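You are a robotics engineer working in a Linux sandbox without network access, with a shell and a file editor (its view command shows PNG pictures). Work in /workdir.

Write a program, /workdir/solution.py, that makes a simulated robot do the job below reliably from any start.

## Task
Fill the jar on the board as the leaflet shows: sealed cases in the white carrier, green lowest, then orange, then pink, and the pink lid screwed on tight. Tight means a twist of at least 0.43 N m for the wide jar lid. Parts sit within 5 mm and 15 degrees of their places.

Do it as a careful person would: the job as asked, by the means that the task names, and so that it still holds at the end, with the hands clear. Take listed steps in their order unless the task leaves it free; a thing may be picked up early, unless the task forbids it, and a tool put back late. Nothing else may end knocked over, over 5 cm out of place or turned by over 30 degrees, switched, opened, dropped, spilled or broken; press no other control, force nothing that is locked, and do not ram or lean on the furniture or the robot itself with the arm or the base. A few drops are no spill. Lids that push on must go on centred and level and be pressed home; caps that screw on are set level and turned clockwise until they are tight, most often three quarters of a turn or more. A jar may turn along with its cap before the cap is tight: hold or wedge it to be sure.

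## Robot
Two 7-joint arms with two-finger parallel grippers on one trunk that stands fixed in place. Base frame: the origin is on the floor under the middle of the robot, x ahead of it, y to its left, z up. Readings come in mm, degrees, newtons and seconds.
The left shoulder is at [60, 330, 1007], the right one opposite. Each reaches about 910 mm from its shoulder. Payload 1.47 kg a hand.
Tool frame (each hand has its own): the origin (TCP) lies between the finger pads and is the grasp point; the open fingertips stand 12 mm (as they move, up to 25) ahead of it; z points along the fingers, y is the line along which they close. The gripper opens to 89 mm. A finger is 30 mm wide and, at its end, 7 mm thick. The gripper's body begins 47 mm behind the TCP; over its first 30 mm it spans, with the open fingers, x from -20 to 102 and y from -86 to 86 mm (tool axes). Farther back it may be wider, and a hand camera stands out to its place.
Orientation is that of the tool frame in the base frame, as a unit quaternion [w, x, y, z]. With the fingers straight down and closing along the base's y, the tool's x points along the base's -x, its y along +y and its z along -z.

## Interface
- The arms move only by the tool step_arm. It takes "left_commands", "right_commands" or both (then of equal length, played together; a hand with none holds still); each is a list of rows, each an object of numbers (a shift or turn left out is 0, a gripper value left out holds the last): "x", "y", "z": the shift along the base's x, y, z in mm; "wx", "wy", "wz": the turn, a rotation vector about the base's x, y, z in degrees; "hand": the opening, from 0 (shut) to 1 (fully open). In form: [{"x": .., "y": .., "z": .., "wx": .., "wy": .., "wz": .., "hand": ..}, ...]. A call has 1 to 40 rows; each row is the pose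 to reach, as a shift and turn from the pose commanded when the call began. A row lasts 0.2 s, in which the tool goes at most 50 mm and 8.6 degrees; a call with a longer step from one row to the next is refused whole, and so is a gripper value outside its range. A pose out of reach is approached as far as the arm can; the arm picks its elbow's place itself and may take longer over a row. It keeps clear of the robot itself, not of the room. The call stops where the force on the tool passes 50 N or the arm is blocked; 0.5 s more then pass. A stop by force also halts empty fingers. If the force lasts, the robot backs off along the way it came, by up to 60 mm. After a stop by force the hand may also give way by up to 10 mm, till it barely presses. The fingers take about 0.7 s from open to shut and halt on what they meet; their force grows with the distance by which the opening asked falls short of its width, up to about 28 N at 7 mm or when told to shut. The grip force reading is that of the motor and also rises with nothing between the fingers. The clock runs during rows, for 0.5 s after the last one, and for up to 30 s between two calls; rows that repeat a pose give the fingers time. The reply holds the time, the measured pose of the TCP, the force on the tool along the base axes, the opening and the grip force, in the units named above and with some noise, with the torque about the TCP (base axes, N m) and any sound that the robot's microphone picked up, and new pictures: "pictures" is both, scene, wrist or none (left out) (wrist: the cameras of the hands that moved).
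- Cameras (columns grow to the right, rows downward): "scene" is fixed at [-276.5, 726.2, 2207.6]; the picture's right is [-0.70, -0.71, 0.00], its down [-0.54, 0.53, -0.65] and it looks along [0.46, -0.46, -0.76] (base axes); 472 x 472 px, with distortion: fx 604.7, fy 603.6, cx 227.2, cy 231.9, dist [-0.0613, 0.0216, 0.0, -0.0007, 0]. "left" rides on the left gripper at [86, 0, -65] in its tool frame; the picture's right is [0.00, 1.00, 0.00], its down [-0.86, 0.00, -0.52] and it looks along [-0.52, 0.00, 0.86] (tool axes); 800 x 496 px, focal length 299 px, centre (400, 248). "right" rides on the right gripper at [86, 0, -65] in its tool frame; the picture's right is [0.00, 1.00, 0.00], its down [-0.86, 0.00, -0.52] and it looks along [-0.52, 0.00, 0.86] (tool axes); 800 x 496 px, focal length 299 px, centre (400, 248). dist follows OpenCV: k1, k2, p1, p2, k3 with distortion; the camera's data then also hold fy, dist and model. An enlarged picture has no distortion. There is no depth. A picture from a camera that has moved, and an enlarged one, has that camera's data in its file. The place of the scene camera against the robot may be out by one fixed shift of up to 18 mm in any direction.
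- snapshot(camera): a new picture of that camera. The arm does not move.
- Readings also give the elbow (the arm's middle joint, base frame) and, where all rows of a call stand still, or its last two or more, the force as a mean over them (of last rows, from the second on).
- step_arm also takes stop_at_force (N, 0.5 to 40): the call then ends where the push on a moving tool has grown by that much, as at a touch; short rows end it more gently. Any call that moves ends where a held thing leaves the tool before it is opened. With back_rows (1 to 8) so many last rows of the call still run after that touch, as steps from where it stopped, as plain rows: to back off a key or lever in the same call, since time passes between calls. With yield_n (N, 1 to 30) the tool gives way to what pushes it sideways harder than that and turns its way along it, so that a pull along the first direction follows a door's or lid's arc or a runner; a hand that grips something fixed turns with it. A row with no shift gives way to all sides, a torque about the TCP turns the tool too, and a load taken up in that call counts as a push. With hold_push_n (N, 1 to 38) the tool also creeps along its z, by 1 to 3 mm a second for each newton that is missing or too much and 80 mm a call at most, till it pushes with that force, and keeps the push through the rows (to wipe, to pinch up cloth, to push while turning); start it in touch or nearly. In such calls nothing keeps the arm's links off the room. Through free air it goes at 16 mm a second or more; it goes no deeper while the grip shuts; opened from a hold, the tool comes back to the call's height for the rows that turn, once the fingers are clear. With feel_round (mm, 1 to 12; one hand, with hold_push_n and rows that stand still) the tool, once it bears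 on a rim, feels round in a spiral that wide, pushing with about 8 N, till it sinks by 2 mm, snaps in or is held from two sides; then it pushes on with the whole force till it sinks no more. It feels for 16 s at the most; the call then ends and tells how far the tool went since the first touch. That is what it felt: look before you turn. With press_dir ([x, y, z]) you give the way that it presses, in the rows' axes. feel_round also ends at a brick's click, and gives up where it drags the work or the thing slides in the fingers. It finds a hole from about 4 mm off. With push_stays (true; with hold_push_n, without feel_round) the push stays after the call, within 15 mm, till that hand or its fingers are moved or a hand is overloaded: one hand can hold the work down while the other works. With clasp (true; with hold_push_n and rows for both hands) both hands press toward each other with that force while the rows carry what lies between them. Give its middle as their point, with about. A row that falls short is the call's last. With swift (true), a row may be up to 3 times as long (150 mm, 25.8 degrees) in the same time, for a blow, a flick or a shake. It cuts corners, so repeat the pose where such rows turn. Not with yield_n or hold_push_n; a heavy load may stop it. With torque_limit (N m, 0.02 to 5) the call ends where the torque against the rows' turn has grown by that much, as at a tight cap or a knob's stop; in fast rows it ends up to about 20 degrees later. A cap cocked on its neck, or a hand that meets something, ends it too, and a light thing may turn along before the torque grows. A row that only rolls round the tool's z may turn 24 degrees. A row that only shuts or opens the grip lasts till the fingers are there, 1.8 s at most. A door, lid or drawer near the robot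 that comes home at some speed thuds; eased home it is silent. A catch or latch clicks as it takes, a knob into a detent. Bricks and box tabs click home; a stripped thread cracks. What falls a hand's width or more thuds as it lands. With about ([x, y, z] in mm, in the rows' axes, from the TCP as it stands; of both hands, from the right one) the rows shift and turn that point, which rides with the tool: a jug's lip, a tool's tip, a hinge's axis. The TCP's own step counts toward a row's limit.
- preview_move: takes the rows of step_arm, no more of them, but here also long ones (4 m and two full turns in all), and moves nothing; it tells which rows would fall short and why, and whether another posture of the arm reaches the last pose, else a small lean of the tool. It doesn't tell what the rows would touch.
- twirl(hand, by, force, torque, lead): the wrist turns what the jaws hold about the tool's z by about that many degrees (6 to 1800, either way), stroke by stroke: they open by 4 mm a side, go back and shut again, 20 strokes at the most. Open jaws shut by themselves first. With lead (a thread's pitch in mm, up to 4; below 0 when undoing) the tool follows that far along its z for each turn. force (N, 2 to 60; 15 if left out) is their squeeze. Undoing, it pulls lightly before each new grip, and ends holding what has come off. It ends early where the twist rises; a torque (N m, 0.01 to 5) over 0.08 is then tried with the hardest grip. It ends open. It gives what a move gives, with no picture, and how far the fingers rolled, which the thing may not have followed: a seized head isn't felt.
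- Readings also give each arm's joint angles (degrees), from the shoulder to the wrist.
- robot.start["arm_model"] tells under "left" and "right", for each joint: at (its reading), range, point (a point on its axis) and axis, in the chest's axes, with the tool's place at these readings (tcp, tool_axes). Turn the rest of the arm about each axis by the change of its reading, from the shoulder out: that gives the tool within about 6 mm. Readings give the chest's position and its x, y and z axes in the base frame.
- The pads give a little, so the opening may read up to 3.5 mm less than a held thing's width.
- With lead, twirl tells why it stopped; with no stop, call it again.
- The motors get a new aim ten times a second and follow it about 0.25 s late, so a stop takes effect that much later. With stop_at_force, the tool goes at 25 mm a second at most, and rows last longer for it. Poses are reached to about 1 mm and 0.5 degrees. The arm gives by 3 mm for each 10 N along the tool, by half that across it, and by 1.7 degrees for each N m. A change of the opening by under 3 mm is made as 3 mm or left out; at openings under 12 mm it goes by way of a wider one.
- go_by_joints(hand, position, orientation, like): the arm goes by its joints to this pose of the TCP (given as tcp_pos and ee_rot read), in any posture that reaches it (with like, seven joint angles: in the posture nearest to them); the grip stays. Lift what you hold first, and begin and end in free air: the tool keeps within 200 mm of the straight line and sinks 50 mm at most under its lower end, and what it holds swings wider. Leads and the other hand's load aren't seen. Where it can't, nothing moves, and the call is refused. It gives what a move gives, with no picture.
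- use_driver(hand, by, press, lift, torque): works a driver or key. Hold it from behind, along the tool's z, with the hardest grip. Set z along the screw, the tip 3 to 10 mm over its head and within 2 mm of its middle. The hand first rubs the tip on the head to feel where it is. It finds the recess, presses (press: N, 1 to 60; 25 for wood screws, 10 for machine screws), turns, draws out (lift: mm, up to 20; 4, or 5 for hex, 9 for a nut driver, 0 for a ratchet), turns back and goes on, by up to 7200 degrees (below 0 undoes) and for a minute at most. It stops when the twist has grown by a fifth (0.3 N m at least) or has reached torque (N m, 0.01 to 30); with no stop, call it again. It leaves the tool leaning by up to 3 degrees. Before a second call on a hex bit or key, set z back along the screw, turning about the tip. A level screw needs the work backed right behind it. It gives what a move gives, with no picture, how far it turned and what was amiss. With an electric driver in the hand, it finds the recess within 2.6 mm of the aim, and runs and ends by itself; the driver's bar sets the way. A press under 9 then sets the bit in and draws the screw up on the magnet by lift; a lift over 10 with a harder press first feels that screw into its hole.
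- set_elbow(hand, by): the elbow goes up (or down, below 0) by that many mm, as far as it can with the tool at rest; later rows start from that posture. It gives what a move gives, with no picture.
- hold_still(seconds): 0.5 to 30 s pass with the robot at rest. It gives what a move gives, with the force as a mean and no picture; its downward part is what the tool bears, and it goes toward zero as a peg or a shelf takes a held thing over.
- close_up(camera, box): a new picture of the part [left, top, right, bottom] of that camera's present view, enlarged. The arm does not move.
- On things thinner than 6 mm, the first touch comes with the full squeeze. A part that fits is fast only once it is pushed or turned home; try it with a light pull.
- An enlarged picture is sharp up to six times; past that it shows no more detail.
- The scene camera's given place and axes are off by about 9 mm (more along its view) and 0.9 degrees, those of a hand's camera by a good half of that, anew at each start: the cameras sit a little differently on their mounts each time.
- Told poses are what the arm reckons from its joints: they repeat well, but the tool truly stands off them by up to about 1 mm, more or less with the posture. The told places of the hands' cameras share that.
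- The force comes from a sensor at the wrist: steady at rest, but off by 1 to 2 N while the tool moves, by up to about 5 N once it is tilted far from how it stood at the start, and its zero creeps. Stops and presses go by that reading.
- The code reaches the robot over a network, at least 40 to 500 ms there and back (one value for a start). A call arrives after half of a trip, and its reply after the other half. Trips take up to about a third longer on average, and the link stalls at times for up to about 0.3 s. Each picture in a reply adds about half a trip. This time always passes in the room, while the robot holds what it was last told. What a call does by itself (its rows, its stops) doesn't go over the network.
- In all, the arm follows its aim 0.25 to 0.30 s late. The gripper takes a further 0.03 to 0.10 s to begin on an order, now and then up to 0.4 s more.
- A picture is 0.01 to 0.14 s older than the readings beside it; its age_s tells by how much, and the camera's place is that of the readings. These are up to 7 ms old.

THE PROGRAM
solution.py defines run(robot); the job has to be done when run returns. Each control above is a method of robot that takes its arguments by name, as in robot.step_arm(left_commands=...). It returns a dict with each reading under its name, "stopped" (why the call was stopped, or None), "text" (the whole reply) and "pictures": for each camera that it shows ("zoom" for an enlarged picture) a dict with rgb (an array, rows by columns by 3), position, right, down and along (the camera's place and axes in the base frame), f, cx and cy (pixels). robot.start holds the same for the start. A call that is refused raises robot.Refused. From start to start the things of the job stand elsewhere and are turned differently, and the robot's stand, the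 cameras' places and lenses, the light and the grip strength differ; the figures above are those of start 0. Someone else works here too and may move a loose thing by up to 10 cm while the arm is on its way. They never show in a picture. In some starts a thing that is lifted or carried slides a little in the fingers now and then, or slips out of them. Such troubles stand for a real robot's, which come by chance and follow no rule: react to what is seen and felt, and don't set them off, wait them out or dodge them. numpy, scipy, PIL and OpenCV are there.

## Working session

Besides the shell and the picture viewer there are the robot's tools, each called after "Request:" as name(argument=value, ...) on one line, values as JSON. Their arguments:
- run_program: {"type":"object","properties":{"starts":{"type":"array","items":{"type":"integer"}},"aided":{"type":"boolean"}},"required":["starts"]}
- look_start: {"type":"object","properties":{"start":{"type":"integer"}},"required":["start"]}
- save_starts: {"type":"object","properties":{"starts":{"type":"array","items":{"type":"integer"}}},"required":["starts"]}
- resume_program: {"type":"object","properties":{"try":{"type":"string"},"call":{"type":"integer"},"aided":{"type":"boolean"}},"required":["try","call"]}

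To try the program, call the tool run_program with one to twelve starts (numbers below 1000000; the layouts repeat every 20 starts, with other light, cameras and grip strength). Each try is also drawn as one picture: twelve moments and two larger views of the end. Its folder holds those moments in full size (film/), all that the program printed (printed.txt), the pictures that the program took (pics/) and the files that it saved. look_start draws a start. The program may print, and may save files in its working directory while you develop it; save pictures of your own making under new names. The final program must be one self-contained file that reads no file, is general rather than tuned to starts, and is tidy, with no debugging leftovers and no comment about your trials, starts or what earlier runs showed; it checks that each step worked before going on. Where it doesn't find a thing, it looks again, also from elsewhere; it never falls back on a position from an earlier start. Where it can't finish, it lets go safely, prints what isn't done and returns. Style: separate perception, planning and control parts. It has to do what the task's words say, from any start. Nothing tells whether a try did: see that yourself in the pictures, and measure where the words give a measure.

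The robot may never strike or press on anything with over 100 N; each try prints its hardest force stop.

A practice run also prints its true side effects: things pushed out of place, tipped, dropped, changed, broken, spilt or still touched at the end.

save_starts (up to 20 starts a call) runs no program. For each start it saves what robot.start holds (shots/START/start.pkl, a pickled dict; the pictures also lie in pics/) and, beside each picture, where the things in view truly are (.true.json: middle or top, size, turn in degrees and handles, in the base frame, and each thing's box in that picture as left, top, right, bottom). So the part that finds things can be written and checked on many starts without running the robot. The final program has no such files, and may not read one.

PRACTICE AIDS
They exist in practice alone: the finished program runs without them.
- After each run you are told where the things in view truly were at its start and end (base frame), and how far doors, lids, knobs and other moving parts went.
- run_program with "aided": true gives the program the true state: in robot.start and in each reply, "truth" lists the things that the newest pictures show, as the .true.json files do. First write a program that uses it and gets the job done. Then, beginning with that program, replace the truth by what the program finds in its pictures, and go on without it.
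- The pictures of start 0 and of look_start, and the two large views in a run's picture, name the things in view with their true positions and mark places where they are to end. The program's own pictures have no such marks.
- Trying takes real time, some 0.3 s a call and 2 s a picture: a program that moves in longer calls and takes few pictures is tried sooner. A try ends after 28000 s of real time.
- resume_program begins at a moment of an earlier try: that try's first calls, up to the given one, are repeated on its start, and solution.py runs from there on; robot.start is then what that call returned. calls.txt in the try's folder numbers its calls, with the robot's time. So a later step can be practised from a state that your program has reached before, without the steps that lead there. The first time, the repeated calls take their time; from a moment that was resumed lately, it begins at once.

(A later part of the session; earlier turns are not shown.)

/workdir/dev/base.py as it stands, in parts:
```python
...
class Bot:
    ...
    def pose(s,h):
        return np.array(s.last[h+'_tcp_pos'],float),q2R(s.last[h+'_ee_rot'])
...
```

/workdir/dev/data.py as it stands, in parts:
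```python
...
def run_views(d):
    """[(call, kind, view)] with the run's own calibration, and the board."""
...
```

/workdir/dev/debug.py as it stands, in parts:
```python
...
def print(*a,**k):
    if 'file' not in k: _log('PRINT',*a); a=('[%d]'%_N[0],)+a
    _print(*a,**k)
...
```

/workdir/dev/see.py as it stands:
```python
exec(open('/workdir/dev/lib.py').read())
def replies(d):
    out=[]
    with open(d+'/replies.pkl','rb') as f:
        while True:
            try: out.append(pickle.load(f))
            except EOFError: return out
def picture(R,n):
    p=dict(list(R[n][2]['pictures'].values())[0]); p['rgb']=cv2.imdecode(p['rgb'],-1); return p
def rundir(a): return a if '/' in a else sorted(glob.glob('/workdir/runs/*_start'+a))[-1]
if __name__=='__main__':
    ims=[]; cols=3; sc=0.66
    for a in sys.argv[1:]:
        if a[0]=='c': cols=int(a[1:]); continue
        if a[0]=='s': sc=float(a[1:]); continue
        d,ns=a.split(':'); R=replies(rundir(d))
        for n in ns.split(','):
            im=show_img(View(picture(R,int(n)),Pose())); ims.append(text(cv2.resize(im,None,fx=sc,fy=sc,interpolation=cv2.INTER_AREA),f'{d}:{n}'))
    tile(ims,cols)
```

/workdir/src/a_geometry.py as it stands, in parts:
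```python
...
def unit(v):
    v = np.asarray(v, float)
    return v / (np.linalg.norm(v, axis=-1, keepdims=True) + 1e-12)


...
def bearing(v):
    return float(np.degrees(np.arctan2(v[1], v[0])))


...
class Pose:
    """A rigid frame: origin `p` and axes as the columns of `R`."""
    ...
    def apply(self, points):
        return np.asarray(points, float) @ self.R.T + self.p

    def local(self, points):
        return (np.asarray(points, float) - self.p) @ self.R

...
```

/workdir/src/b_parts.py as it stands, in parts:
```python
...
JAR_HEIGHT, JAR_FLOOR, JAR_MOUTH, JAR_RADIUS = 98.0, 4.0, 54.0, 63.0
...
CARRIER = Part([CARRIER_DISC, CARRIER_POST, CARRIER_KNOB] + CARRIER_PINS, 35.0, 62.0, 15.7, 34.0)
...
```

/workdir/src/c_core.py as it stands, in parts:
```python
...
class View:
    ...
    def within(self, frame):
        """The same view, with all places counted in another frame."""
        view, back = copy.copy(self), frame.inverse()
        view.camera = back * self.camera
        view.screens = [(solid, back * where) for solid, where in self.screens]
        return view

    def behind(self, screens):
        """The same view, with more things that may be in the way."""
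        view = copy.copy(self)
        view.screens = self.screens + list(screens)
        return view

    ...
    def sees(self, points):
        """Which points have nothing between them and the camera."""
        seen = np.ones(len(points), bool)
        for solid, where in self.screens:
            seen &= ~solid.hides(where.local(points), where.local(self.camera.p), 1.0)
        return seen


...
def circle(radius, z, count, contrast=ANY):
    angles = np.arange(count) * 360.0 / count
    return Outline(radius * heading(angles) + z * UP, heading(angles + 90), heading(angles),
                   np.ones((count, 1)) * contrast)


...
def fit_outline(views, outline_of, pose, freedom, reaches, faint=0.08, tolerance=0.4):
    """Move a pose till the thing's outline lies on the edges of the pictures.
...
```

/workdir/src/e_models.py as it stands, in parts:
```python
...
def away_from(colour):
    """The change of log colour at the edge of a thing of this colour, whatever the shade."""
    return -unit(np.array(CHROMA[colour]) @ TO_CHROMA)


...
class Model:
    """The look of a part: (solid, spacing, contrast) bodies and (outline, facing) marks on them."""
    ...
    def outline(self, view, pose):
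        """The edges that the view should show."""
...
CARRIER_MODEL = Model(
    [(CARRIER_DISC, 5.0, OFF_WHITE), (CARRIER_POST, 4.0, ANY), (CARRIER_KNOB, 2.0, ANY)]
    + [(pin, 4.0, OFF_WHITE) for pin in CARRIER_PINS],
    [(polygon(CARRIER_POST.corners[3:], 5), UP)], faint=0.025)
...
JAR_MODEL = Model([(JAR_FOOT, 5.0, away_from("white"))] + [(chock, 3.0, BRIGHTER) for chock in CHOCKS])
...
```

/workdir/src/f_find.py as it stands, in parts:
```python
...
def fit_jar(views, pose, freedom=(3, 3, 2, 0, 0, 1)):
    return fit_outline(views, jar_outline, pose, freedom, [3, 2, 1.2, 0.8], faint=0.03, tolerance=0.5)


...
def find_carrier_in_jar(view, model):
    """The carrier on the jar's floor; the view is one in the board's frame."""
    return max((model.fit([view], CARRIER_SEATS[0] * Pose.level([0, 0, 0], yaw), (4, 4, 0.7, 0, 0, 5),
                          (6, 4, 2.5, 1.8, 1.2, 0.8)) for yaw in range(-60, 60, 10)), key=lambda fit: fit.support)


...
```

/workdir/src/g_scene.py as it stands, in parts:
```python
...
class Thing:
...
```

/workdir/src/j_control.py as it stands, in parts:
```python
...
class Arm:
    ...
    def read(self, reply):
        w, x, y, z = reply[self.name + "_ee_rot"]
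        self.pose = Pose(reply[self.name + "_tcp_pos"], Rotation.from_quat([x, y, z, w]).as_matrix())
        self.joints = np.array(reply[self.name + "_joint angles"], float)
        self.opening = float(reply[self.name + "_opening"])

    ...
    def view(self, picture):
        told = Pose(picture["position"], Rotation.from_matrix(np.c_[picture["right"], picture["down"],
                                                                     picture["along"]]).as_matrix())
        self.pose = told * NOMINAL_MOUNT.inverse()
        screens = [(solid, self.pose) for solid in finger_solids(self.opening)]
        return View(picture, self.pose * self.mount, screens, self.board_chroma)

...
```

```bash
cd /workdir; python3 dev/see.py 303:166,169,163 306:220,231,253 ; python3 - <<'P'
import json,glob
f=sorted(glob.glob('/workdir/shots/1/**/*.true.json',recursive=True))[0]; print(open(f).read()[:700])
P
ls runs/020_start300/pics | tail -4; sed -n 1,200p dev/lib.py | head -50; cat dev/data.py
```

```text
{"time_s": 0.0, "things": [{"name": "case carrier", "centre": [455.0, -40.0, 805.0], "size": [101.0, 101.0, 89.0], "yaw": -60.0, "tilt": 0, "foot_top_z": [761.0, 850.0], "box": [209, 112, 319, 210]}, {"name": "sealed case", "centre": [536.0, 83.0, 770.0], "size": [35.0, 35.0, 18.0], "yaw": -18.0, "tilt": 0, "foot_top_z": [761.0, 779.0], "box": [366, 207, 397, 239]}, {"name": "sealed case", "centre": [678.0, 139.0, 764.0], "size": [35.0, 35.0, 18.0], "yaw": 89.0, "tilt": 22, "foot_top_z": [750.0, 779.0], "box": [409, 293, 432, 313]}, {"name": "sealed case", "centre": [484.0, -239.0, 770.0], "size": [35.0, 35.0, 18.0], "yaw": -163.0, "tilt": 0, "foot_top_z": [761.0, 779.0], "box": [90, 165, 13
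291_zoom.json
291_zoom.png
295_zoom.json
295_zoom.png
import sys,glob,pickle,os,time,json
for _f in sorted(glob.glob('/workdir/src/*.py')):
    exec(compile(open(_f).read(),_f,'exec'),globals())
from PIL import Image
np.set_printoptions(suppress=True,precision=2,linewidth=170)
def load(f): return pickle.load(open(f,'rb'))
def told(p): return Pose(p['position'],Rotation.from_matrix(np.c_[p['right'],p['down'],p['along']]).as_matrix())
def show_img(view,s=1):
    im=view.rgb; im=np.clip(255*(im/np.percentile(im,98))**0.8,0,255).astype(np.uint8)
    return cv2.resize(im,None,fx=s,fy=s,interpolation=cv2.INTER_CUBIC) if s!=1 else im.copy()
def dots(im,px,c=(0,255,255),s=1,r=1):
    for u in px:
        if np.all(np.abs(u)<1e4): cv2.circle(im,(int(round(((u[0]+.5)*s-.5)*16)),int(round(((u[1]+.5)*s-.5)*16))),int(r*16),c,-1,cv2.LINE_AA,4)
    return im
def tile(ims,cols,out='/tmp/a.png'):
    h=max(i.shape[0] for i in ims);w=max(i.shape[1] for i in ims)
    W=np.zeros((h*((len(ims)+cols-1)//cols),w*cols,3),np.uint8)
    for k,i in enumerate(ims): W[h*(k//cols):h*(k//cols)+i.shape[0],w*(k%cols):w*(k%cols)+i.shape[1]]=i if i.ndim==3 else i[...,None]
    Image.fromarray(W).save(out)
def text(im,t,xy=(4,16),c=(255,255,0),s=0.5):
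    cv2.putText(im,t,tuple(int(v) for v in xy),0,s,(0,0,0),3); cv2.putText(im,t,tuple(int(v) for v in xy),0,s,c,1); return im
def qpose(p,q): return Pose(p,Rotation.from_quat([*q[1:],q[0]]).as_matrix())
_mounts={}
def mount_of(d,h):
    f=f'{d}/{h}_mount.pkl'
    if not os.path.exists(f):
        if os.path.exists(f'{d}/{h}_s0.pkl'): ps=[load(g) for g in (f'{d}/{h}_s0.pkl',f'{d}/{h}_s1.pkl') if os.path.exists(g)]
        else: ps=[load('/workdir/shots/%s/start.pkl'%d.split('start')[-1])['pictures'][h]]
        m=measure_mount(ps); pickle.dump((m.pose.p,m.pose.R),open(f,'wb'))
    return Pose(*load(f))
def dview(d,name,src='told'):
    p=load(f'{d}/{name}.pkl'); h=p['cam']
    T=told(p)*NOMINAL_MOUNT.inverse() if src=='told' else qpose(p[h+'_p'],p[h+'_q'])
    v=View(p,T*mount_of(d,h)); v.tool=T; return v
def truth(d,name): return [t for t in load(d+'/truth.pkl') if t['name']==name]
DS=['/workdir/runs/009_start%d'%n for n in(25,3,28,14)]
def rectify(v,pose,half,s=4,grid_=10,hy=None):
    hy=hy or half
    g=np.stack(np.meshgrid(np.arange(-half,half,1/s)+.5/s,-(np.arange(-hy,hy,1/s)+.5/s)),-1)
    im=sample(show_img(v),v.project(pose.apply(np.concatenate([g,g[...,:1]*0],-1)))).copy()
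    if grid_:
        o=im.copy()
        for k in range(-int(half//grid_),int(half//grid_)+1):
            x=int((half+k*grid_)*s); cv2.line(o,(x,0),(x,im.shape[0]),(0,255,255),1)
            if k%2==0: cv2.putText(im,str(k*grid_),(x-8,10),0,.35,(255,0,0),1)
        for k in range(-int(hy//grid_),int(hy//grid_)+1):
            y=int((hy-k*grid_)*s); cv2.line(o,(0,y),(im.shape[1],y),(0,255,255),1)
            if k%2==0: cv2.putText(im,str(k*grid_),(0,y+4),0,.35,(255,0,0),1)
        im=(im*.8+o*.2).astype(np.uint8)
    return im
exec(open('/workdir/dev/see.py').read().split("if __name__")[0])
def run_views(d):
    """[(call, kind, view)] with the run's own calibration, and the board."""
    R=replies(d); cks=sorted(glob.glob(d+'/ck/*.pkl'),key=lambda f:int(os.path.basename(f)[:-4]))
    if R[0][2].get('time_s',0)>0 or len(cks)<2: return [],None
    st=load(cks[1]); f=d+'/mounts.pkl'
    if not os.path.exists(f):
        M={}
        for h in SIDES:
            ps=[picture(R,n) for n,(c,kw,r) in enumerate(R[:13]) if c=='snapshot' and kw['camera']==h]
            m=measure_mount(ps).pose; M[h]=(m.p,m.R)
        pickle.dump(M,open(f,'wb'))
    M=load(f); out=[]; op={}
    for n,(c,kw,r) in enumerate(R):
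        if not isinstance(r,dict): continue
        for h in SIDES:
            if h+'_opening' in r: op[h]=r[h+'_opening']
        if c in('snapshot','close_up'):
            h=kw['camera']; p=picture(R,n); T=told(p)*NOMINAL_MOUNT.inverse()
            v=View(p,T*Pose(*M[h]),[(s,T) for s in finger_solids(op[h])],st['arms'][h]['board_chroma']); v.tool=T; v.opening=op[h]; v.arm=h
            out.append((n,c,v))
    return out,Pose(*st['scene']['board'][1:])
```

View /tmp/a.png

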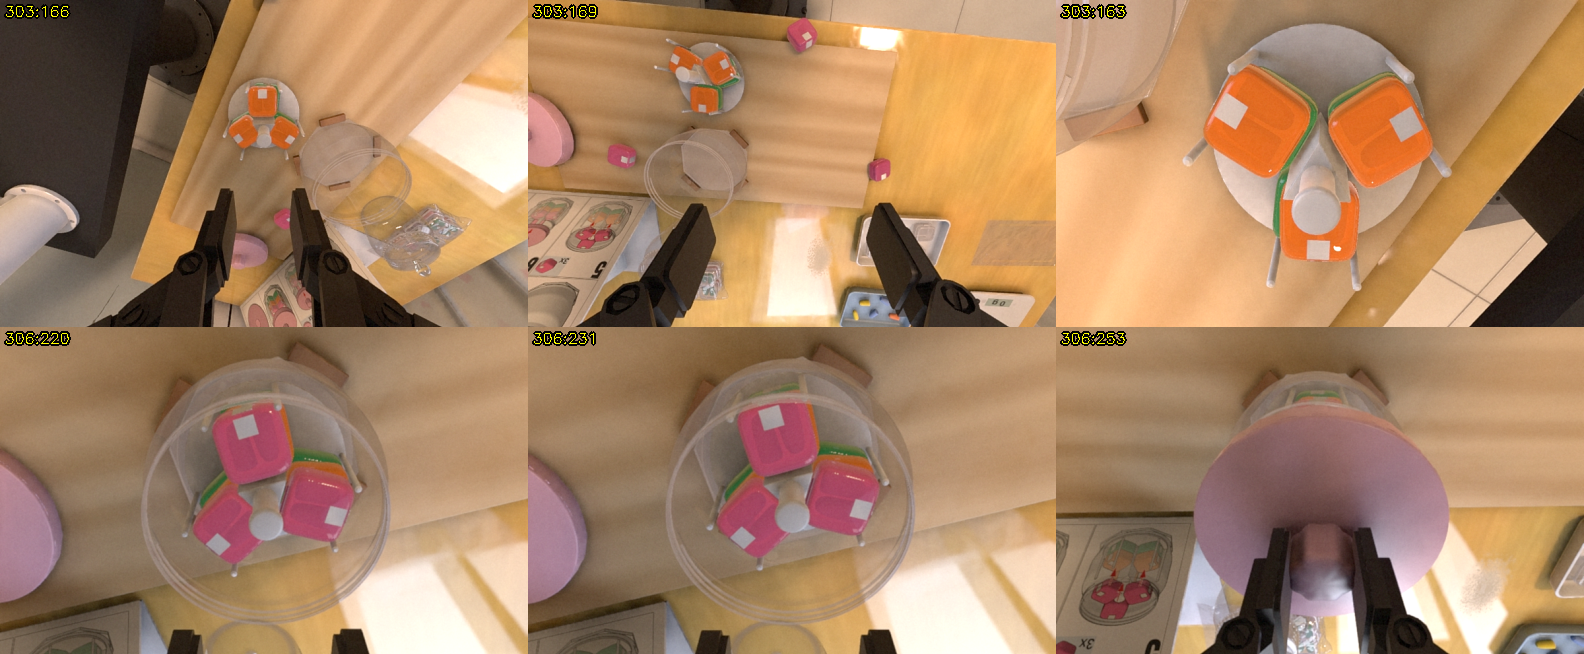

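```bash
cd /workdir; for s in 300 301 302 304 305 306 307 308; do echo == $s; grep -E "fit_jar|find_carrier_in_jar|find_lid_on_jar|twir|=====.*(carrier|close)" runs/020_start$s/log.txt | cut -c1-170 | sed 's/err.*j7//; s/ tilt 0.0//' ; done | head -150 | cut -c1-150 > /tmp/o2.txt; sed -n 1,75p /tmp/o2.txt
```

```text
== 300
[ 12  15.3]    fit_jar sup 0.35 [634.2   9.9 762.2] yaw -0.1
[ 12  15.3]    fit_jar sup 0.37 [634.1   9.7 761.6] yaw -0.5
[ 12  15.3] ===== place_carrier
[ 23  39.1]    fit_jar sup 0.28 [634.7  10.5 761.7] yaw -0.2
[ 29  53.0]    find_carrier_in_jar sup 0.60 [0.6 0.7 3.8] yaw 179.9
[ 29  53.0]    fit_jar sup 0.54 [637.3   9.3 760.8] yaw -0.3
[152 241.6]    find_carrier_in_jar sup 0.55 [-4.7  2.8  3.9] yaw 180.0
[152 241.6]    fit_jar sup 0.45 [634.4   9.8 760.5] yaw -0.3
[206 333.2]    find_carrier_in_jar sup 0.56 [-1.8  2.4  3.9] yaw -179.8
[206 333.2]    fit_jar sup 0.41 [634.6   9.8 760.2] yaw -0.1
[226 368.3]    find_lid_on_jar sup 0.21 [ 4.4  4.  86.4] yaw 0.2 tilt 13.8
[226 368.3]    find_carrier_in_jar sup 0.54 [-1.3  2.5  4. ] yaw -179.3
[226 368.3]    fit_jar sup 0.40 [635.1   9.8 760.1] yaw 0.5
[226 368.3] ===== centre_carrier
[237 382.3]    find_lid_on_jar sup 0.20 [ 4.5  3.7 86.4] yaw 0.0 tilt 14.5
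[237 382.3]    find_carrier_in_jar sup 0.52 [ 0.7 -0.6  4.2] yaw -179.7
[237 382.3]    fit_jar sup 0.41 [635.6   9.7 760.1] yaw 0.6
[237 382.3] ===== close_jar
[249 409.7]    fit_jar sup 0.28 [635.3   8.5 760.3] yaw 0.5
[253 413.7]    find_lid_on_jar sup 0.49 [ 0.3  1.2 88.5] yaw -0.0 tilt 0.3
[254 432.9] r twir  [636.8  10.3 896. ]  128 the twist at the wrist rose to the torque asked for 
[256 433.9]    find_lid_on_jar sup 0.53 [ 0.9  0.6 85.2] yaw -0.0 tilt 0.2
== 301
[ 12  20.5]    fit_jar sup 0.39 [586.8 -41.1 759.3] yaw -0.3
[ 12  20.5]    fit_jar sup 0.47 [586.8 -40.9 759.7] yaw -0.2
[ 12  20.5] ===== place_carrier
[ 24  57.6]    fit_jar sup 0.32 [587.  -41.6 759.7] yaw 0.2
[ 30  69.6]    find_carrier_in_jar sup 0.61 [1.6 0.5 4.1] yaw 179.8
[ 30  69.6]    fit_jar sup 0.39 [587.3 -40.8 760. ] yaw -0.1
[216 379.2]    find_lid_on_jar sup 0.13 [-0.7 -1.9 87. ] yaw -0.0 tilt 11.2
[216 379.2]    find_carrier_in_jar sup 0.48 [1.2 0.4 4.2] yaw -179.4
[216 379.2]    fit_jar sup 0.38 [587.7 -40.  760.1] yaw 0.1
[216 379.2] ===== close_jar
[228 409.2]    fit_jar sup 0.33 [587.7 -42.1 759.9] yaw -0.2
[232 413.2]    find_lid_on_jar sup 0.47 [-0.4  1.4 88.6] yaw 0.0 tilt 0.2
[233 430.3] r twir  [586.9 -41.  899.2]  58 the twist at the wrist rose to the torque asked
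[235 431.4]    find_lid_on_jar sup 0.63 [ 0.4  0.9 84.9] yaw 0.0 tilt 0.2
== 302
[ 12  16.3]    fit_jar sup 0.47 [436.9 -41.  758.9] yaw -0.1
[ 12  16.3]    fit_jar sup 0.61 [437.  -40.9 759.5] yaw -0.1
[ 12  16.3] ===== place_carrier
[ 20  43.0]    find_carrier_in_jar sup 0.24 [2.4 3.6 4.1] yaw 120.3
[ 20  43.0] ===== place_carrier
[ 34  77.6]    fit_jar sup 0.38 [436.7 -41.3 759.2] yaw 0.1
[ 40  94.2]    find_carrier_in_jar sup 0.63 [ 1.2 -0.4  4.5] yaw 179.8
[ 40  94.2]    fit_jar sup 0.55 [436.9 -40.6 760.4] yaw -0.2
[211 387.4]    find_lid_on_jar sup 0.18 [-2.4 -5.1 85. ] yaw -0.0 tilt 2.5
[211 387.4]    find_carrier_in_jar sup 0.69 [ 0.4 -0.8  4.1] yaw -180.0
[211 387.4]    fit_jar sup 0.59 [436.9 -40.9 760.2] yaw -0.2
[211 387.4] ===== close_jar
[222 411.3]    fit_jar sup 0.45 [437.  -41.5 760.3] yaw -0.5
[226 416.8]    find_lid_on_jar sup 0.56 [-0.6 -0.3 88.4] yaw -0.0
[227 434.6] r twir  [436.8 -40.3 895.9]  95 the twist at the wrist rose to the torque aske
[229 435.8]    find_lid_on_jar sup 0.68 [ 0.3  0.  84.8] yaw 0.0 tilt 0.2
== 304
[ 12  17.6]    fit_jar sup 0.48 [487.6   9.2 760.3] yaw 0.1
[ 12  17.6]    fit_jar sup 0.51 [487.4   8.8 760.5] yaw -0.0
[ 12  17.6] ===== place_carrier
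[ 23  47.8]    fit_jar sup 0.35 [487.6   7.5 760.5] yaw -0.1
[ 29  62.0]    find_carrier_in_jar sup 0.66 [1.  0.2 3.6] yaw -179.8
[ 29  62.0]    fit_jar sup 0.60 [487.1   9.2 759.5] yaw -0.1
[ 92 186.1]    find_carrier_in_jar sup 0.66 [ 4.1 -1.8  4.7] yaw -179.9
[ 92 186.1]    fit_jar sup 0.46 [489.    9.2 760.5] yaw 0.2
[197 387.4]    find_lid_on_jar sup 0.25 [-6.6 -3.5 85.4] yaw -0.0 tilt 7.5
[197 387.4]    find_carrier_in_jar sup 0.64 [ 2.1 -2.   4.3] yaw 179.9
[197 387.4]    fit_jar sup 0.45 [489.5   9.  760.1] yaw 0.4
[197 387.4] ===== centre_carrier
[208 405.9]    find_lid_on_jar sup 0.26 [-7.2 -3.1 85.4] yaw 0.0 tilt 7.8
[208 405.9]    find_carrier_in_jar sup 0.59 [ 0.6 -0.9  4.3] yaw -179.9
[208 405.9]    fit_jar sup 0.44 [489.4   9.1 759.9] yaw 0.5
[208 405.9] ===== close_jar
[219 431.6]    fit_jar sup 0.51 [488.6   8.6 759.7] yaw 0.5
[223 437.0]    find_lid_on_jar sup 0.57 [-1.   0.8 89.6] yaw -0.0 tilt 0.1
[224 455.7] l twir  [487.4  10.  896.6]  -54 the twist at the wrist rose to the torque asked
```

```bash
cd /workdir; cat > /tmp/jb.py <<'P'
exec(open('/workdir/dev/data.py').read())
import re
J={300:(637,10),301:(587,-40),302:(437,-40),303:(487,60),304:(487,10),305:(437,60),306:(487,10),307:(487,60),308:(437,10),309:(437,-40)}
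C={300:(636,8),301:(587,-42),302:(437,-42),304:(488,7),305:(438,58),306:(485,11),307:(487,58),308:(438,10)}
def part(which):
    def f(view,pose):
        eye = unit(pose.local(view.camera.p)[:2])
        outer = circle(JAR_MOUTH + 2, JAR_HEIGHT, 90, away_from("white"))
        inner = circle(JAR_MOUTH, JAR_HEIGHT, 90, -away_from("white"))
        rim = outer[outer.outward[:, :2] @ eye < -0.1] + inner[inner.outward[:, :2] @ eye > 0.7]
        if which=='rim': return rim[view.sees(pose.apply(rim.points))]
        return Model(JAR_MODEL.bodies[:1] if which=='foot' else JAR_MODEL.bodies[1:]).outline(view,pose)
    return f
ims=[]
for s in J:
    d='/workdir/runs/020_start%d'%s; V,b=run_views(d); V={n:v for n,c,v in V}
    log=open(d+'/log.txt').read()
    T=Pose([*J[s],761])
    calls=[int(n) for n in re.findall(r'\[ *(\d+) [ \d.]+\]    CARRIER',log)]
    for n in [9,12]+calls:
        if n not in V: n=max(k for k in V if k<=n)
        v=V[n]; out=''
        if n>12:
            c=find_carrier_in_jar(v.within(b),CARRIER_MODEL); cp=b*c.pose; v=v.behind(Thing('carrier',cp).solids)
        for w in('rim','foot','chocks'):
            f=fit_outline([v],part(w),T,(3,3,0,0,0,0.5),[3,2,1.2,0.8],faint=0.03,tolerance=0.5); out+=' %s %5.1f %5.1f s%.2f'%(w,*(f.pose.p-T.p)[:2],f.support)
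        f=fit_jar([v],T,(3,3,1,0,0,1)); out+=' all %5.1f %5.1f %5.1f'%tuple(f.pose.p-T.p)
        if n==calls[-1] and s in C: out+='  carrier err %5.1f %5.1f %5.1f'%tuple(cp.p-[*C[s],765])
        print(s,'%3d'%n,v.arm[0],'cam %4.0f'%bearing(v.camera.p-T.p),out)
P
python3 /tmp/jb.py
```

```text
300   8 l cam  134  rim  -2.8  -0.7 s0.58 foot  -2.7  -0.9 s0.53 chocks  -1.4   0.1 s0.38 all  -2.5  -1.3  -0.7
300  12 r cam -134  rim  -0.2  -1.1 s0.55 foot  -0.3  -1.2 s0.50 chocks  -0.5  -0.7 s0.47 all  -0.1  -0.8  -0.4
300  29 r cam -119  rim   0.2  -0.7 s0.65 foot   0.3  -0.7 s0.55 chocks   0.3  -0.7 s0.43 all   0.4  -0.5  -0.5
300 152 l cam -178  rim  -2.8   0.0 s0.58 foot  -2.6  -0.1 s0.52 chocks  -1.5   0.3 s0.42 all  -2.6  -0.2  -0.4
300 206 l cam -178  rim  -2.9   0.0 s0.60 foot  -2.5  -0.1 s0.45 chocks  -1.4   0.0 s0.37 all  -2.2  -0.2  -0.9
300 226 l cam -178  rim  -2.4   0.0 s0.57 foot  -2.1  -0.2 s0.42 chocks  -0.6  -0.3 s0.33 all  -2.0  -0.2  -0.7
300 237 l cam -178  rim  -2.1  -0.3 s0.58 foot  -1.9  -0.4 s0.45 chocks  -0.4  -0.6 s0.34 all  -1.7  -0.3  -0.4  carrier err  -0.6   1.1   0.0
301   8 l cam  135  rim  -0.9   0.1 s0.46 foot  -1.1  -0.1 s0.48 chocks  -1.5  -0.5 s0.48 all  -1.0  -0.3  -0.4
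301  12 r cam -132  rim  -0.4  -1.8 s0.40 foot   0.6   0.2 s0.35 chocks  -0.0  -1.6 s0.43 all   0.0  -1.3  -0.7
301  30 r cam -174  rim  -0.2  -0.4 s0.39 foot  -0.1  -0.8 s0.49 chocks   0.2  -0.7 s0.36 all   0.0  -0.8  -0.5
301 216 l cam  170  rim   0.1   0.1 s0.62 foot   0.0  -0.1 s0.36 chocks  -0.2  -1.1 s0.21 all   0.2   0.0  -0.2  carrier err   1.5   1.7  -0.8
302   8 l cam  131  rim  -0.4   0.0 s0.54 foot  -0.2   0.1 s0.55 chocks  -0.5  -0.5 s0.60 all  -0.0  -0.4  -0.5
302  12 r cam -132  rim  -0.8  -2.0 s0.56 foot  -0.7  -1.9 s0.53 chocks  -0.3  -1.7 s0.47 all  -0.4  -1.5  -0.7
302  40 l cam  166  rim  -0.3  -0.4 s0.59 foot  -0.4  -0.4 s0.61 chocks  -0.1  -1.1 s0.48 all  -0.4  -0.5  -0.0
302 211 r cam -120  rim  -0.3  -1.1 s0.78 foot  -0.1  -1.2 s0.48 chocks  -0.1  -0.8 s0.50 all  -0.1  -0.9  -0.7  carrier err   0.5   0.8  -1.4
303   8 l cam  133  rim  -1.0   1.3 s0.59 foot  -1.2   1.3 s0.61 chocks  -1.4   0.4 s0.53 all  -0.7   0.8  -0.8
303  12 r cam -130  rim  -0.3   0.3 s0.55 foot  -0.1   0.4 s0.49 chocks   0.2   0.5 s0.62 all   0.2   0.8  -0.7
303  30 r cam -121  rim  -0.5   0.9 s0.64 foot  -0.3   1.2 s0.65 chocks  -0.2   1.2 s0.55 all  -0.2   1.4  -0.7
304   8 l cam  134  rim   0.7  -0.5 s0.56 foot   0.8  -0.5 s0.65 chocks   0.5  -0.9 s0.61 all   0.9  -0.8  -0.3
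304  12 r cam -131  rim  -0.5  -1.6 s0.56 foot  -0.5  -1.4 s0.53 chocks  -0.0  -1.3 s0.51 all  -0.1  -1.0  -0.9
304  29 r cam -120  rim  -0.6  -1.6 s0.61 foot  -0.2  -1.2 s0.58 chocks  -0.4  -0.3 s0.53 all   0.1  -0.8  -1.4
304  92 l cam  170  rim   1.7  -0.6 s0.61 foot   1.8  -0.7 s0.57 chocks   0.5  -0.7 s0.49 all   1.6  -0.7   0.2
304 197 l cam  169  rim   1.6  -0.9 s0.68 foot  -0.2  -0.8 s0.28 chocks  -0.9   0.6 s0.41 all   1.5  -0.9   0.2
304 208 l cam  170  rim   1.4  -0.7 s0.68 foot  -0.2  -0.7 s0.25 chocks  -1.1   0.6 s0.38 all   1.6  -0.8  -0.1  carrier err   2.2   1.1  -1.0
305   8 l cam  135  rim  -0.4  -0.2 s0.57 foot  -0.6  -0.3 s0.53 chocks  -1.0  -0.7 s0.55 all  -0.4  -0.4  -0.2
305  12 r cam -129  rim  -0.0  -2.1 s0.32 foot   0.4  -0.1 s0.42 chocks  -0.1  -2.1 s0.54 all  -0.1  -1.8  -0.5
305  29 r cam -105  rim   0.2  -0.9 s0.53 foot   0.3  -1.1 s0.58 chocks   0.2  -0.9 s0.49 all   0.3  -0.8  -0.3
305  82 l cam  170  rim  -0.2  -0.1 s0.60 foot  -0.3  -0.1 s0.56 chocks   0.5  -0.4 s0.42 all  -0.3  -0.1   0.0
305  95 l cam  169  rim  -0.1   0.1 s0.60 foot  -0.2   0.0 s0.58 chocks   0.6  -0.2 s0.41 all  -0.1   0.1   0.0
305 220 l cam  168  rim  -0.2   0.0 s0.66 foot  -0.3  -0.0 s0.38 chocks  -0.2  -1.0 s0.28 all  -0.1  -0.0  -0.1  carrier err   0.6   1.9  -0.5
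306   8 l cam  133  rim   0.8   0.9 s0.46 foot   0.7   1.1 s0.50 chocks   0.4   0.7 s0.51 all   0.8   0.9  -0.2
306  12 r cam -132  rim  -0.2  -2.2 s0.46 foot   0.6  -0.0 s0.39 chocks  -0.3  -1.4 s0.43 all   0.2  -1.4  -1.0
306  29 r cam -120  rim  -0.4  -1.0 s0.53 foot  -0.0  -0.8 s0.54 chocks   0.1  -0.7 s0.49 all  -0.0  -0.6  -0.8
306 220 l cam  165  rim   1.8   0.8 s0.67 foot  -0.2   1.0 s0.25 chocks  -0.6   1.7 s0.40 all   1.7   0.9   0.3
306 231 l cam  165  rim   0.9   1.2 s0.67 foot   0.9   1.2 s0.37 chocks   0.3   0.6 s0.32 all   0.9   1.1   0.0
306 242 l cam  165  rim   0.5   1.6 s0.67 foot   0.6   1.6 s0.36 chocks   0.5   0.3 s0.34 all   0.5   1.6   0.2
306 261 l cam  164  rim   0.3   1.7 s0.66 foot   0.5   1.4 s0.38 chocks   0.2   0.3 s0.31 all   0.6   1.6  -0.2  carrier err   2.0   0.8  -1.1
307   8 l cam  134  rim   1.1  -0.6 s0.55 foot   1.1  -0.5 s0.56 chocks   0.8  -0.7 s0.62 all   1.0  -0.5  -0.0
307  12 r cam -129  rim   0.1  -0.3 s0.60 foot   1.5   1.2 s0.48 chocks   0.6  -0.1 s0.59 all   0.6   0.1  -0.4
307  30 r cam -119  rim   0.3   0.5 s0.63 foot   0.6   0.6 s0.64 chocks  -0.1   0.5 s0.50 all   0.5   0.8  -0.5
307 192 l cam  167  rim   0.7  -1.0 s0.61 foot   0.4  -1.0 s0.44 chocks   1.2  -1.0 s0.32 all   0.9  -1.0  -0.4  carrier err   1.9   0.1  -0.3
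308   8 l cam  130  rim   0.1   1.1 s0.52 foot   0.4   1.3 s0.55 chocks   0.1   0.5 s0.58 all   0.5   0.6  -0.7
308  12 r cam -129  rim   0.4  -0.1 s0.55 foot   0.8  -0.1 s0.49 chocks   0.9  -0.1 s0.61 all   0.9  -0.0  -0.0
308  40 l cam  118  rim   0.5   0.7 s0.64 foot   0.7   0.7 s0.69 chocks   0.5  -0.0 s0.51 all   0.7   0.2  -0.8
308 205 l cam  117  rim   1.5   0.7 s0.75 foot   1.9   0.6 s0.62 chocks   0.3   1.2 s0.40 all   1.8   0.3  -0.6
308 232 l cam  117  rim   1.4   0.5 s0.75 foot   1.8   0.4 s0.63 chocks   0.7   0.6 s0.39 all   1.7   0.1  -0.6
308 252 l cam  117  rim   1.6   0.6 s0.78 foot   1.9   0.5 s0.63 chocks   0.7   0.7 s0.37 all   1.8   0.2  -0.7  carrier err   1.5   0.4  -0.6
309   8 l cam  129  rim   0.9  -0.0 s0.41 foot   1.2   0.2 s0.53 chocks   0.8  -0.4 s0.64 all   1.2  -0.2  -0.3
309  12 r cam -130  rim   1.2  -1.1 s0.56 foot   1.6  -1.1 s0.53 chocks   1.6  -1.2 s0.55 all   1.6  -0.8  -0.4
309  29 r cam -116  rim   1.1  -0.6 s0.67 foot   1.5  -0.2 s0.68 chocks   1.4  -0.2 s0.51 all   1.4  -0.1  -0.6
```

```bash
cd /workdir; for s in 300 301 302 303 304 305 306 307 308 309; do echo == $s; awk '/===== place_carrier/{f=1} /===== pack_case/{exit} f' runs/020_start$s/log.txt | grep -E "fit \[|fit_jar|find_carrier_in|touch" | cut -c1-140 | sed 's/ tilt 0.0//; s/moved.*//; s/err.*F/F/'; done
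```

```text
== 300
[ 17  31.0]    fit ['carrier'] sup 0.61 [484.5  -1.9 761. ] yaw 32.5 tilt 0.2 
[ 19  33.4] r step touch [484.4  -1.6 857.9] F [0.0, -0.4, -0.2] T [0.05, 0.01, -0.01] j7 -159
[ 23  39.1]    fit ['carrier'] sup 0.60 [-0.1  0.2 96.1] yaw 100.1 tilt 179.6 
[ 23  39.1]    fit_jar sup 0.28 [634.7  10.5 761.7] yaw -0.2
[ 25  45.0] r step touch [635.1  11.2 861.7] F [-0.1, -0.5, 2.6] T [0.01, 0.07, -0.01] j7 -73  
[ 29  53.0]    find_carrier_in_jar sup 0.60 [0.6 0.7 3.8] yaw 179.9
[ 29  53.0]    fit_jar sup 0.54 [637.3   9.3 760.8] yaw -0.3
== 301
[ 18  48.5]    fit ['carrier'] sup 0.57 [456.  -40.5 760.6] yaw 60.1 tilt 0.2 
[ 20  51.2] r step touch [455.8 -40.9 857.4] F [0.0, 0.4, -0.3] T [-0.06, -0.01, 0.01] j7 -159
[ 24  57.6]    fit ['carrier'] sup 0.71 [ 0.5 -0.2 95.8] yaw -39.1 tilt 179.7 
[ 24  57.6]    fit_jar sup 0.32 [587.  -41.6 759.7] yaw 0.2
[ 26  64.0] r step touch [587.3 -41.3 861.2] F [0.2, 0.2, 0.0] T [0.0, -0.03, 0.01] j7 -46 sto
[ 30  69.6]    find_carrier_in_jar sup 0.61 [1.6 0.5 4.1] yaw 179.8
[ 30  69.6]    fit_jar sup 0.39 [587.3 -40.8 760. ] yaw -0.1
== 302
[ 17  33.7]    fit ['carrier'] sup 0.26 [305.3 -40.4 759.1] yaw 58.7 tilt 1.0 
[ 20  43.0]    find_carrier_in_jar sup 0.24 [2.4 3.6 4.1] yaw 120.3
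[ 28  70.1]    fit ['carrier'] sup 0.72 [314.6 -82.7 761.6] yaw 56.0 tilt 0.2 
[ 30  73.2] l step touch [314.8 -83.1 858. ] F [0.2, -0.3, 0.1] T [0.04, 0.04, 0.0] j7 159  
[ 34  77.6]    fit ['carrier'] sup 0.64 [ 0.7  0.5 97. ] yaw -110.3 tilt 179.5 
[ 34  77.6]    fit_jar sup 0.38 [436.7 -41.3 759.2] yaw 0.1
[ 36  84.4] l step touch [437.7 -42.1 862.3] F [0.4, -0.4, 0.1] T [0.02, 0.02, 0.0] j7 150 sto
[ 40  94.2]    find_carrier_in_jar sup 0.63 [ 1.2 -0.4  4.5] yaw 179.8
[ 40  94.2]    fit_jar sup 0.55 [436.9 -40.6 760.4] yaw -0.2
== 303
[ 18  44.0]    fit ['carrier'] sup 0.72 [311.9  88.4 760.3] yaw 89.1 
[ 20  46.9] r step touch [312.5  88.1 856.8] F [-0.1, -0.1, -0.1] T [0.01, -0.02, 0.0] j7 -148
[ 24  52.4]    fit ['carrier'] sup 0.59 [ 0.2 -0.  96. ] yaw 43.0 tilt 179.8 
[ 24  52.4]    fit_jar sup 0.34 [486.6  61.  760.1] yaw 0.0
[ 26  59.7] r step touch [487.4  61.  860.8] F [0.1, 0.2, 0.4] T [0.0, -0.02, 0.01] j7 -136 st
[ 30  69.2]    find_carrier_in_jar sup 0.68 [-0.1  1.   3.9] yaw 180.0
[ 30  69.2]    fit_jar sup 0.63 [486.8  61.4 760.1] yaw 0.1
== 304
[ 17  34.4]    fit ['carrier'] sup 0.70 [354.9   9.8 760.1] yaw 60.1 tilt 0.1 
[ 19  38.3] r step touch [355.3   9.6 857.2] F [0.3, -0.2, 0.0] T [0.03, 0.03, -0.01] j7 -161 
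[ 23  47.8]    fit ['carrier'] sup 0.77 [ 0.1  0.4 96.4] yaw -117.5 tilt 179.8 
[ 23  47.8]    fit_jar sup 0.35 [487.6   7.5 760.5] yaw -0.1
[ 25  55.6] r step touch [487.7   7.9 861.3] F [0.2, 0.0, 0.2] T [0.01, 0.02, 0.0] j7 67 stopp
[ 29  62.0]    find_carrier_in_jar sup 0.66 [1.  0.2 3.6] yaw -179.8
[ 29  62.0]    fit_jar sup 0.60 [487.1   9.2 759.5] yaw -0.1
== 305
[ 17  35.4]    fit ['carrier'] sup 0.65 [305.   59.7 760.6] yaw 59.9 tilt 0.2 
[ 19  38.0] r step touch [305.4  59.3 857.2] F [0.2, -0.2, 0.0] T [0.03, 0.02, 0.0] j7 150  
[ 23  42.4]    fit ['carrier'] sup 0.55 [-0.8 -0.2 96.3] yaw -146.1 tilt 179.6 
[ 23  42.4]    fit_jar sup 0.30 [437.2  59.5 759.6] yaw -0.1
[ 25  48.9] r step touch [438.   59.  861.3] F [0.1, 0.2, 0.1] T [0.0, -0.03, 0.01] j7 136 stopped i
[ 29  52.6]    find_carrier_in_jar sup 0.61 [1.4 0.3 3.9] yaw 179.7
[ 29  52.6]    fit_jar sup 0.52 [437.3  59.3 760.3] yaw -0.1
== 306
[ 17  32.3]    fit ['carrier'] sup 0.65 [355.7   9.4 760.5] yaw 60.3 
[ 19  34.9] r step touch [355.8   8.6 857. ] F [0.0, 0.1, 0.3] T [-0.03, 0.0, 0.0] j7 -162  
[ 23  43.4]    fit ['carrier'] sup 0.76 [ 0.5  0.  96.1] yaw 9.5 tilt 179.8 
[ 23  43.4]    fit_jar sup 0.41 [486.5   9.6 758.4] yaw -0.0
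[ 25  49.8] r step touch [487.4   9.5 861.2] F [0.2, 0.2, 0.4] T [0.02, -0.03, 0.01] j7 68 sto
[ 29  55.1]    find_carrier_in_jar sup 0.65 [2.6 0.6 4.4] yaw 179.9
[ 29  55.1]    fit_jar sup 0.55 [487.1   9.7 759.7] yaw -0.2
== 307
[ 18  37.1]    fit ['carrier'] sup 0.67 [344.2  90.1 761.1] yaw 82.7 tilt 0.2 
[ 20  39.6] r step touch [344.   89.6 857.9] F [0.0, -0.1, -0.2] T [0.02, 0.01, -0.01] j7 153 
[ 24  43.9]    fit ['carrier'] sup 0.58 [-0.7 -0.1 97. ] yaw 150.2 tilt 179.5 
[ 24  43.9]    fit_jar sup 0.39 [487.3  59.7 761. ] yaw 0.3
[ 26  50.1] r step touch [488.1  59.4 861.9] F [0.2, 0.2, 0.3] T [0.01, -0.03, 0.01] j7 161 st
[ 30  53.6]    find_carrier_in_jar sup 0.63 [1.1 0.2 3.9] yaw -179.9
[ 30  53.6]    fit_jar sup 0.58 [487.5  60.8 760.5] yaw -0.0
== 308
[ 17  35.6]    fit ['carrier'] sup 0.16 [266.5  -8.1 760.5] yaw 115.2 tilt 0.9 
[ 20  45.0]    find_carrier_in_jar sup 0.20 [2.6 3.3 4. ] yaw -152.1
[ 28  73.1]    fit ['carrier'] sup 0.74 [323.4 -56.1 761.4] yaw 117.2 tilt 0.2 
[ 30  76.3] l step touch [323.8 -56.2 858.1] F [0.2, 0.1, 0.3] T [-0.01, 0.04, -0.01] j7 160  
[ 34  82.1]    fit ['carrier'] sup 0.82 [ 0.1 -0.1 96.5] yaw 106.0 tilt 179.8 
[ 34  82.1]    fit_jar sup 0.53 [437.2  10.2 760. ] yaw 0.1
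[ 36  89.0] l step touch [437.2  10.  862.3] F [0.3, 0.1, 0.7] T [-0.03, 0.01, -0.01] j7 87 st
[ 40  94.4]    find_carrier_in_jar sup 0.67 [1.5 0.1 4.1] yaw 180.0
[ 40  94.4]    fit_jar sup 0.61 [437.8  10.1 760. ] yaw 0.2
== 309
[ 17  28.6]    fit ['carrier'] sup 0.69 [306.4 -40.3 760.9] yaw 60.0 tilt 0.2 
[ 19  31.1] r step touch [306.5 -40.6 857.9] F [0.0, -0.2, 0.2] T [0.02, 0.0, -0.01] j7 -160  
[ 23  39.4]    fit ['carrier'] sup 0.81 [ 0.1 -0.1 96.4] yaw -173.2 tilt 179.9 
[ 23  39.4]    fit_jar sup 0.48 [437.6 -40.3 759.9] yaw -0.2
[ 25  45.5] r step touch [437.9 -39.9 861.6] F [0.1, 0.0, 0.3] T [0.02, -0.04, -0.01] j7 68 st
[ 29  50.6]    find_carrier_in_jar sup 0.68 [2.4 1.  4. ] yaw 179.8
[ 29  50.6]    fit_jar sup 0.61 [438.4 -39.9 760.1] yaw -0.1
```

```bash
cd /workdir; cat exp/drop4.py; cat dev/redrop.py | head -40; ls runs/020_start303/ck runs/020_start309/ck
```

```text
# depth, opening, pitch (inner edge lower), dx, loosen
VARIANTS=[(10,39.2,6,0,0),(10,39.2,-6,0,0),(10,39.2,0,1.3,0),(13,38.2,0,0.7,0),(10,39.2,12,0,0)]
DURATION=2400
def RESUME(robot):
    job=Job(_Proxy(robot,robot.start)); job.find_board(); job.survey(); sc=job.scene; P=job.planner
    car=sc.lying('carrier')[0]; Z=sc.board.p[2]
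    out=lambda side: grip_at(CASE,[-10,0,CASE_HEIGHT/2-9],side,-10 if side==0 else 10)
    choice={}
    def plan(cases):
        for a in job.arm_order():
          for c in cases:
            for g,side in ((BAY_GRIPS[0],0),(BAY_GRIPS[2],180)):
                if not P.can_take(a,c,g,c.pose): continue
                for b in range(3):
                    seat=car.pose*case_seat(0,b); j=job.chains[a].solve(seat*out(side)); j2=job.chains[a].solve((seat*g).shifted(90*UP))
                    if j is None or j2 is None or abs(j[6])>150: continue
                    saved=sc.loose; sc.loose=[t for t in saved if t is not c]
                    ok=P.clear([seat*out(side)],hand_wires(48),3,but=car); sc.loose=saved
                    if not ok: continue
                    for sp in sorted(itertools.islice(P.free_spots(c),200),key=lambda p:np.linalg.norm(p-seat.p))[:25]:
                        r=Pose(sp+9.1*UP,seat.R)
                        if P.can_take(a,c,g,r,5) and P.can_take(a,c,out(side),r,5) and P.clear((r*g).shifted(75*UP).way_to((seat*g).shifted(75*UP),6),hand_wires(40),5,but=car):
                            choice.update(bay=b,side=side); return Move(a,c,g,r)
    t0=_time.time(); k=0
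    up=lambda t,h=Z+125: t.at_height(h)
    for attempt in range(4):
      try:
        sc.packed={}
        m=job.persist(job.take,'green',plan); job.lay_down(m.goal); arm=job.arm; home=m.goal; side=choice['side']; bay=choice['bay']
        sc.loose=[t for t in sc.loose if t.kind!='carrier' and t is not m.thing]
        seat=car.pose*case_seat(0,bay)
        arm.glide(up(home*m.grip,Z+150),up(seat*m.grip,Z+150)); job.gauge_carrier(arm.look_at(car.middle,70),car); car.pose=car.pose.at_height(Z)
        arm.glide(up(home*m.grip,Z+150),up(home*m.grip,Z+65))
        th=Thing('green',home)
        while _time.time()-t0<DURATION:
            f=MODELS['green'].fit([arm.look_at(home.p,34)],home,(3,3,0.3,0,0,5),(4,2.5,1.8,1.2,0.8))
            if f.support<0.5: raise Trouble('lost at home')
            at=f.pose
            v=k%len(VARIANTS); k+=1; depth,op,pitch,dx,loosen=VARIANTS[v]
            seat=car.pose*case_seat(0,bay)
            g0=grip_at(CASE,[0,0,0],side); g=Pose([-4,0,CASE_HEIGHT/2-depth],turn([0,pitch,0]))*g0
            goal=seat*Pose([dx,0,0],turn([0,-pitch,0]))*g
            arm.glide((at*g).backed(16),at*g); arm.seize(th,g)
            arm.glide(up(at*g),up(goal),goal.at_height(Z+72+8),goal.at_height(Z+72))
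            if loosen: arm.command('step_arm',arm.aim,**{arm.name+'_commands':[{'hand':33.4/FULL_OPENING}]})
            arm.release(op)
            rows=arm.rows([up(goal,Z+150)],28.0); rows[arm.name+'_commands'][-1]['hand']=48/FULL_OPENING
            arm.command('step_arm',up(goal,Z+150),**rows)
            view=arm.look_at(car.pose.apply(30*UP),62)
            sc.packed={(0,bay):case_seat(0,bay)}
            job.gauge_carrier(view,car); car.pose=car.pose.at_height(Z)
            f=sc.seated(view,car,0,bay); d=case_seat(0,bay).inverse()*f.pose; sc.packed[0,bay]=f.pose
            _log('DROP',v,'%.1f %.1f %.1f %.1f %.2f'%(d.yaw,d.p[0],d.p[1],d.tilt,f.support))
            if f.support<0.45: return
            seat=car.pose*case_seat(0,bay)
            o=out(side); o2=Pose(o.p-[d.p[0],0,0],o.R); tool=seat*Pose([0,d.p[1]/3,0])*o
            arm.glide(tool.shifted(70*UP),tool.shifted(12*UP),tool); arm.seize(th,o2)
            arm.glide(up(tool),up(home*o2),(home*o2).shifted(10*UP),(home*o2).shifted(0.7*UP)); arm.release(45)
            arm.glide(up(home*m.grip,Z+65))
        return
      except Trouble as t:
        print('trouble',t); job.rise(); job.arm.held=None; sc.packed={}; sc.loose=[]; job.survey(); car=sc.lying('carrier')[0]
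exec(open('/workdir/dev/data.py').read())
import re,multiprocessing as mp
def one(d):
    V,board=run_views(d); V={n:x for n,c,x in V}; L=open(d+'/log.txt').read().split('\n'); out=[]
    for i,l in enumerate(L):
        if ' DROP ' in l or 'NUDGE' in l:
            call=int(l[1:].split()[0]); s=L[i-1].split('SEAT')[1].split(); bay=int(s[1])
            m=re.search(r'sup \S+ \[(.*?)\] yaw (\S+)',L[i-2]); car=Thing('carrier',Pose.level(list(map(float,m[1].split())),float(m[2])))
            vv=V[call].behind(car.solids).within(car.pose); seat=case_seat(0,bay)
            fits=[MODELS['green'].fit([vv],seat*Pose.level([x,y,0],yaw),(3,3,1,3,3,6),(4,2.5,1.8,1.2,0.8)) for x,y,yaw in [(0,0,a) for a in span(20,10)]+[(-1.5,s*5,0) for s in (1,-1)]]
            f=max(fits,key=lambda f:f.support); e=seat.inverse()*f.pose
            out.append((int(l.split('DROP')[1].split()[0]) if 'DROP' in l else -1,e.yaw,e.p[0],e.p[1],e.tilt,f.support,call))
    return out
with mp.Pool(3) as p: res=p.map(one,sys.argv[1:])
for d,r in zip(sys.argv[1:],res):
    r=np.array(r).reshape(-1,7); print(d,len(r),'mean y',r[r[:,0]>=0][:,3].mean().round(2))
R=np.array(sum(res,[])); pickle.dump(res,open('/tmp/redrop.pkl','wb')); np.set_printoptions(precision=1)
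for v in sorted(set(R[:,0])):
    r=R[R[:,0]==v]; y=np.sort(np.abs(r[:,1]))
    print(int(v),len(r),'yaw rms %.1f'%np.sqrt((y**2).mean()),'top',y[-3:],'x %.1f±%.1f'%(r[:,2].mean(),r[:,2].std()),'y rms %.1f'%np.sqrt((r[:,3]**2).mean()),'max off',np.sort(np.hypot(r[:,2],r[:,3]))[-8:],'sup min %.2f'%r[:,5].min())
runs/020_start303/ck:
105.pkl
12.pkl
122.pkl
139.pkl
152.pkl
163.pkl
187.pkl
190.pkl
213.pkl
216.pkl
239.pkl
242.pkl
265.pkl
268.pkl
291.pkl
294.pkl
30.pkl
317.pkl
320.pkl
343.pkl
346.pkl
369.pkl
372.pkl
47.pkl
64.pkl
88.pkl

runs/020_start309/ck:
116.pkl
12.pkl
132.pkl
148.pkl
161.pkl
171.pkl
195.pkl
198.pkl
221.pkl
224.pkl
247.pkl
250.pkl
273.pkl
276.pkl
29.pkl
299.pkl
302.pkl
325.pkl
328.pkl
351.pkl
354.pkl
377.pkl
380.pkl
46.pkl
63.pkl
80.pkl
97.pkl
```

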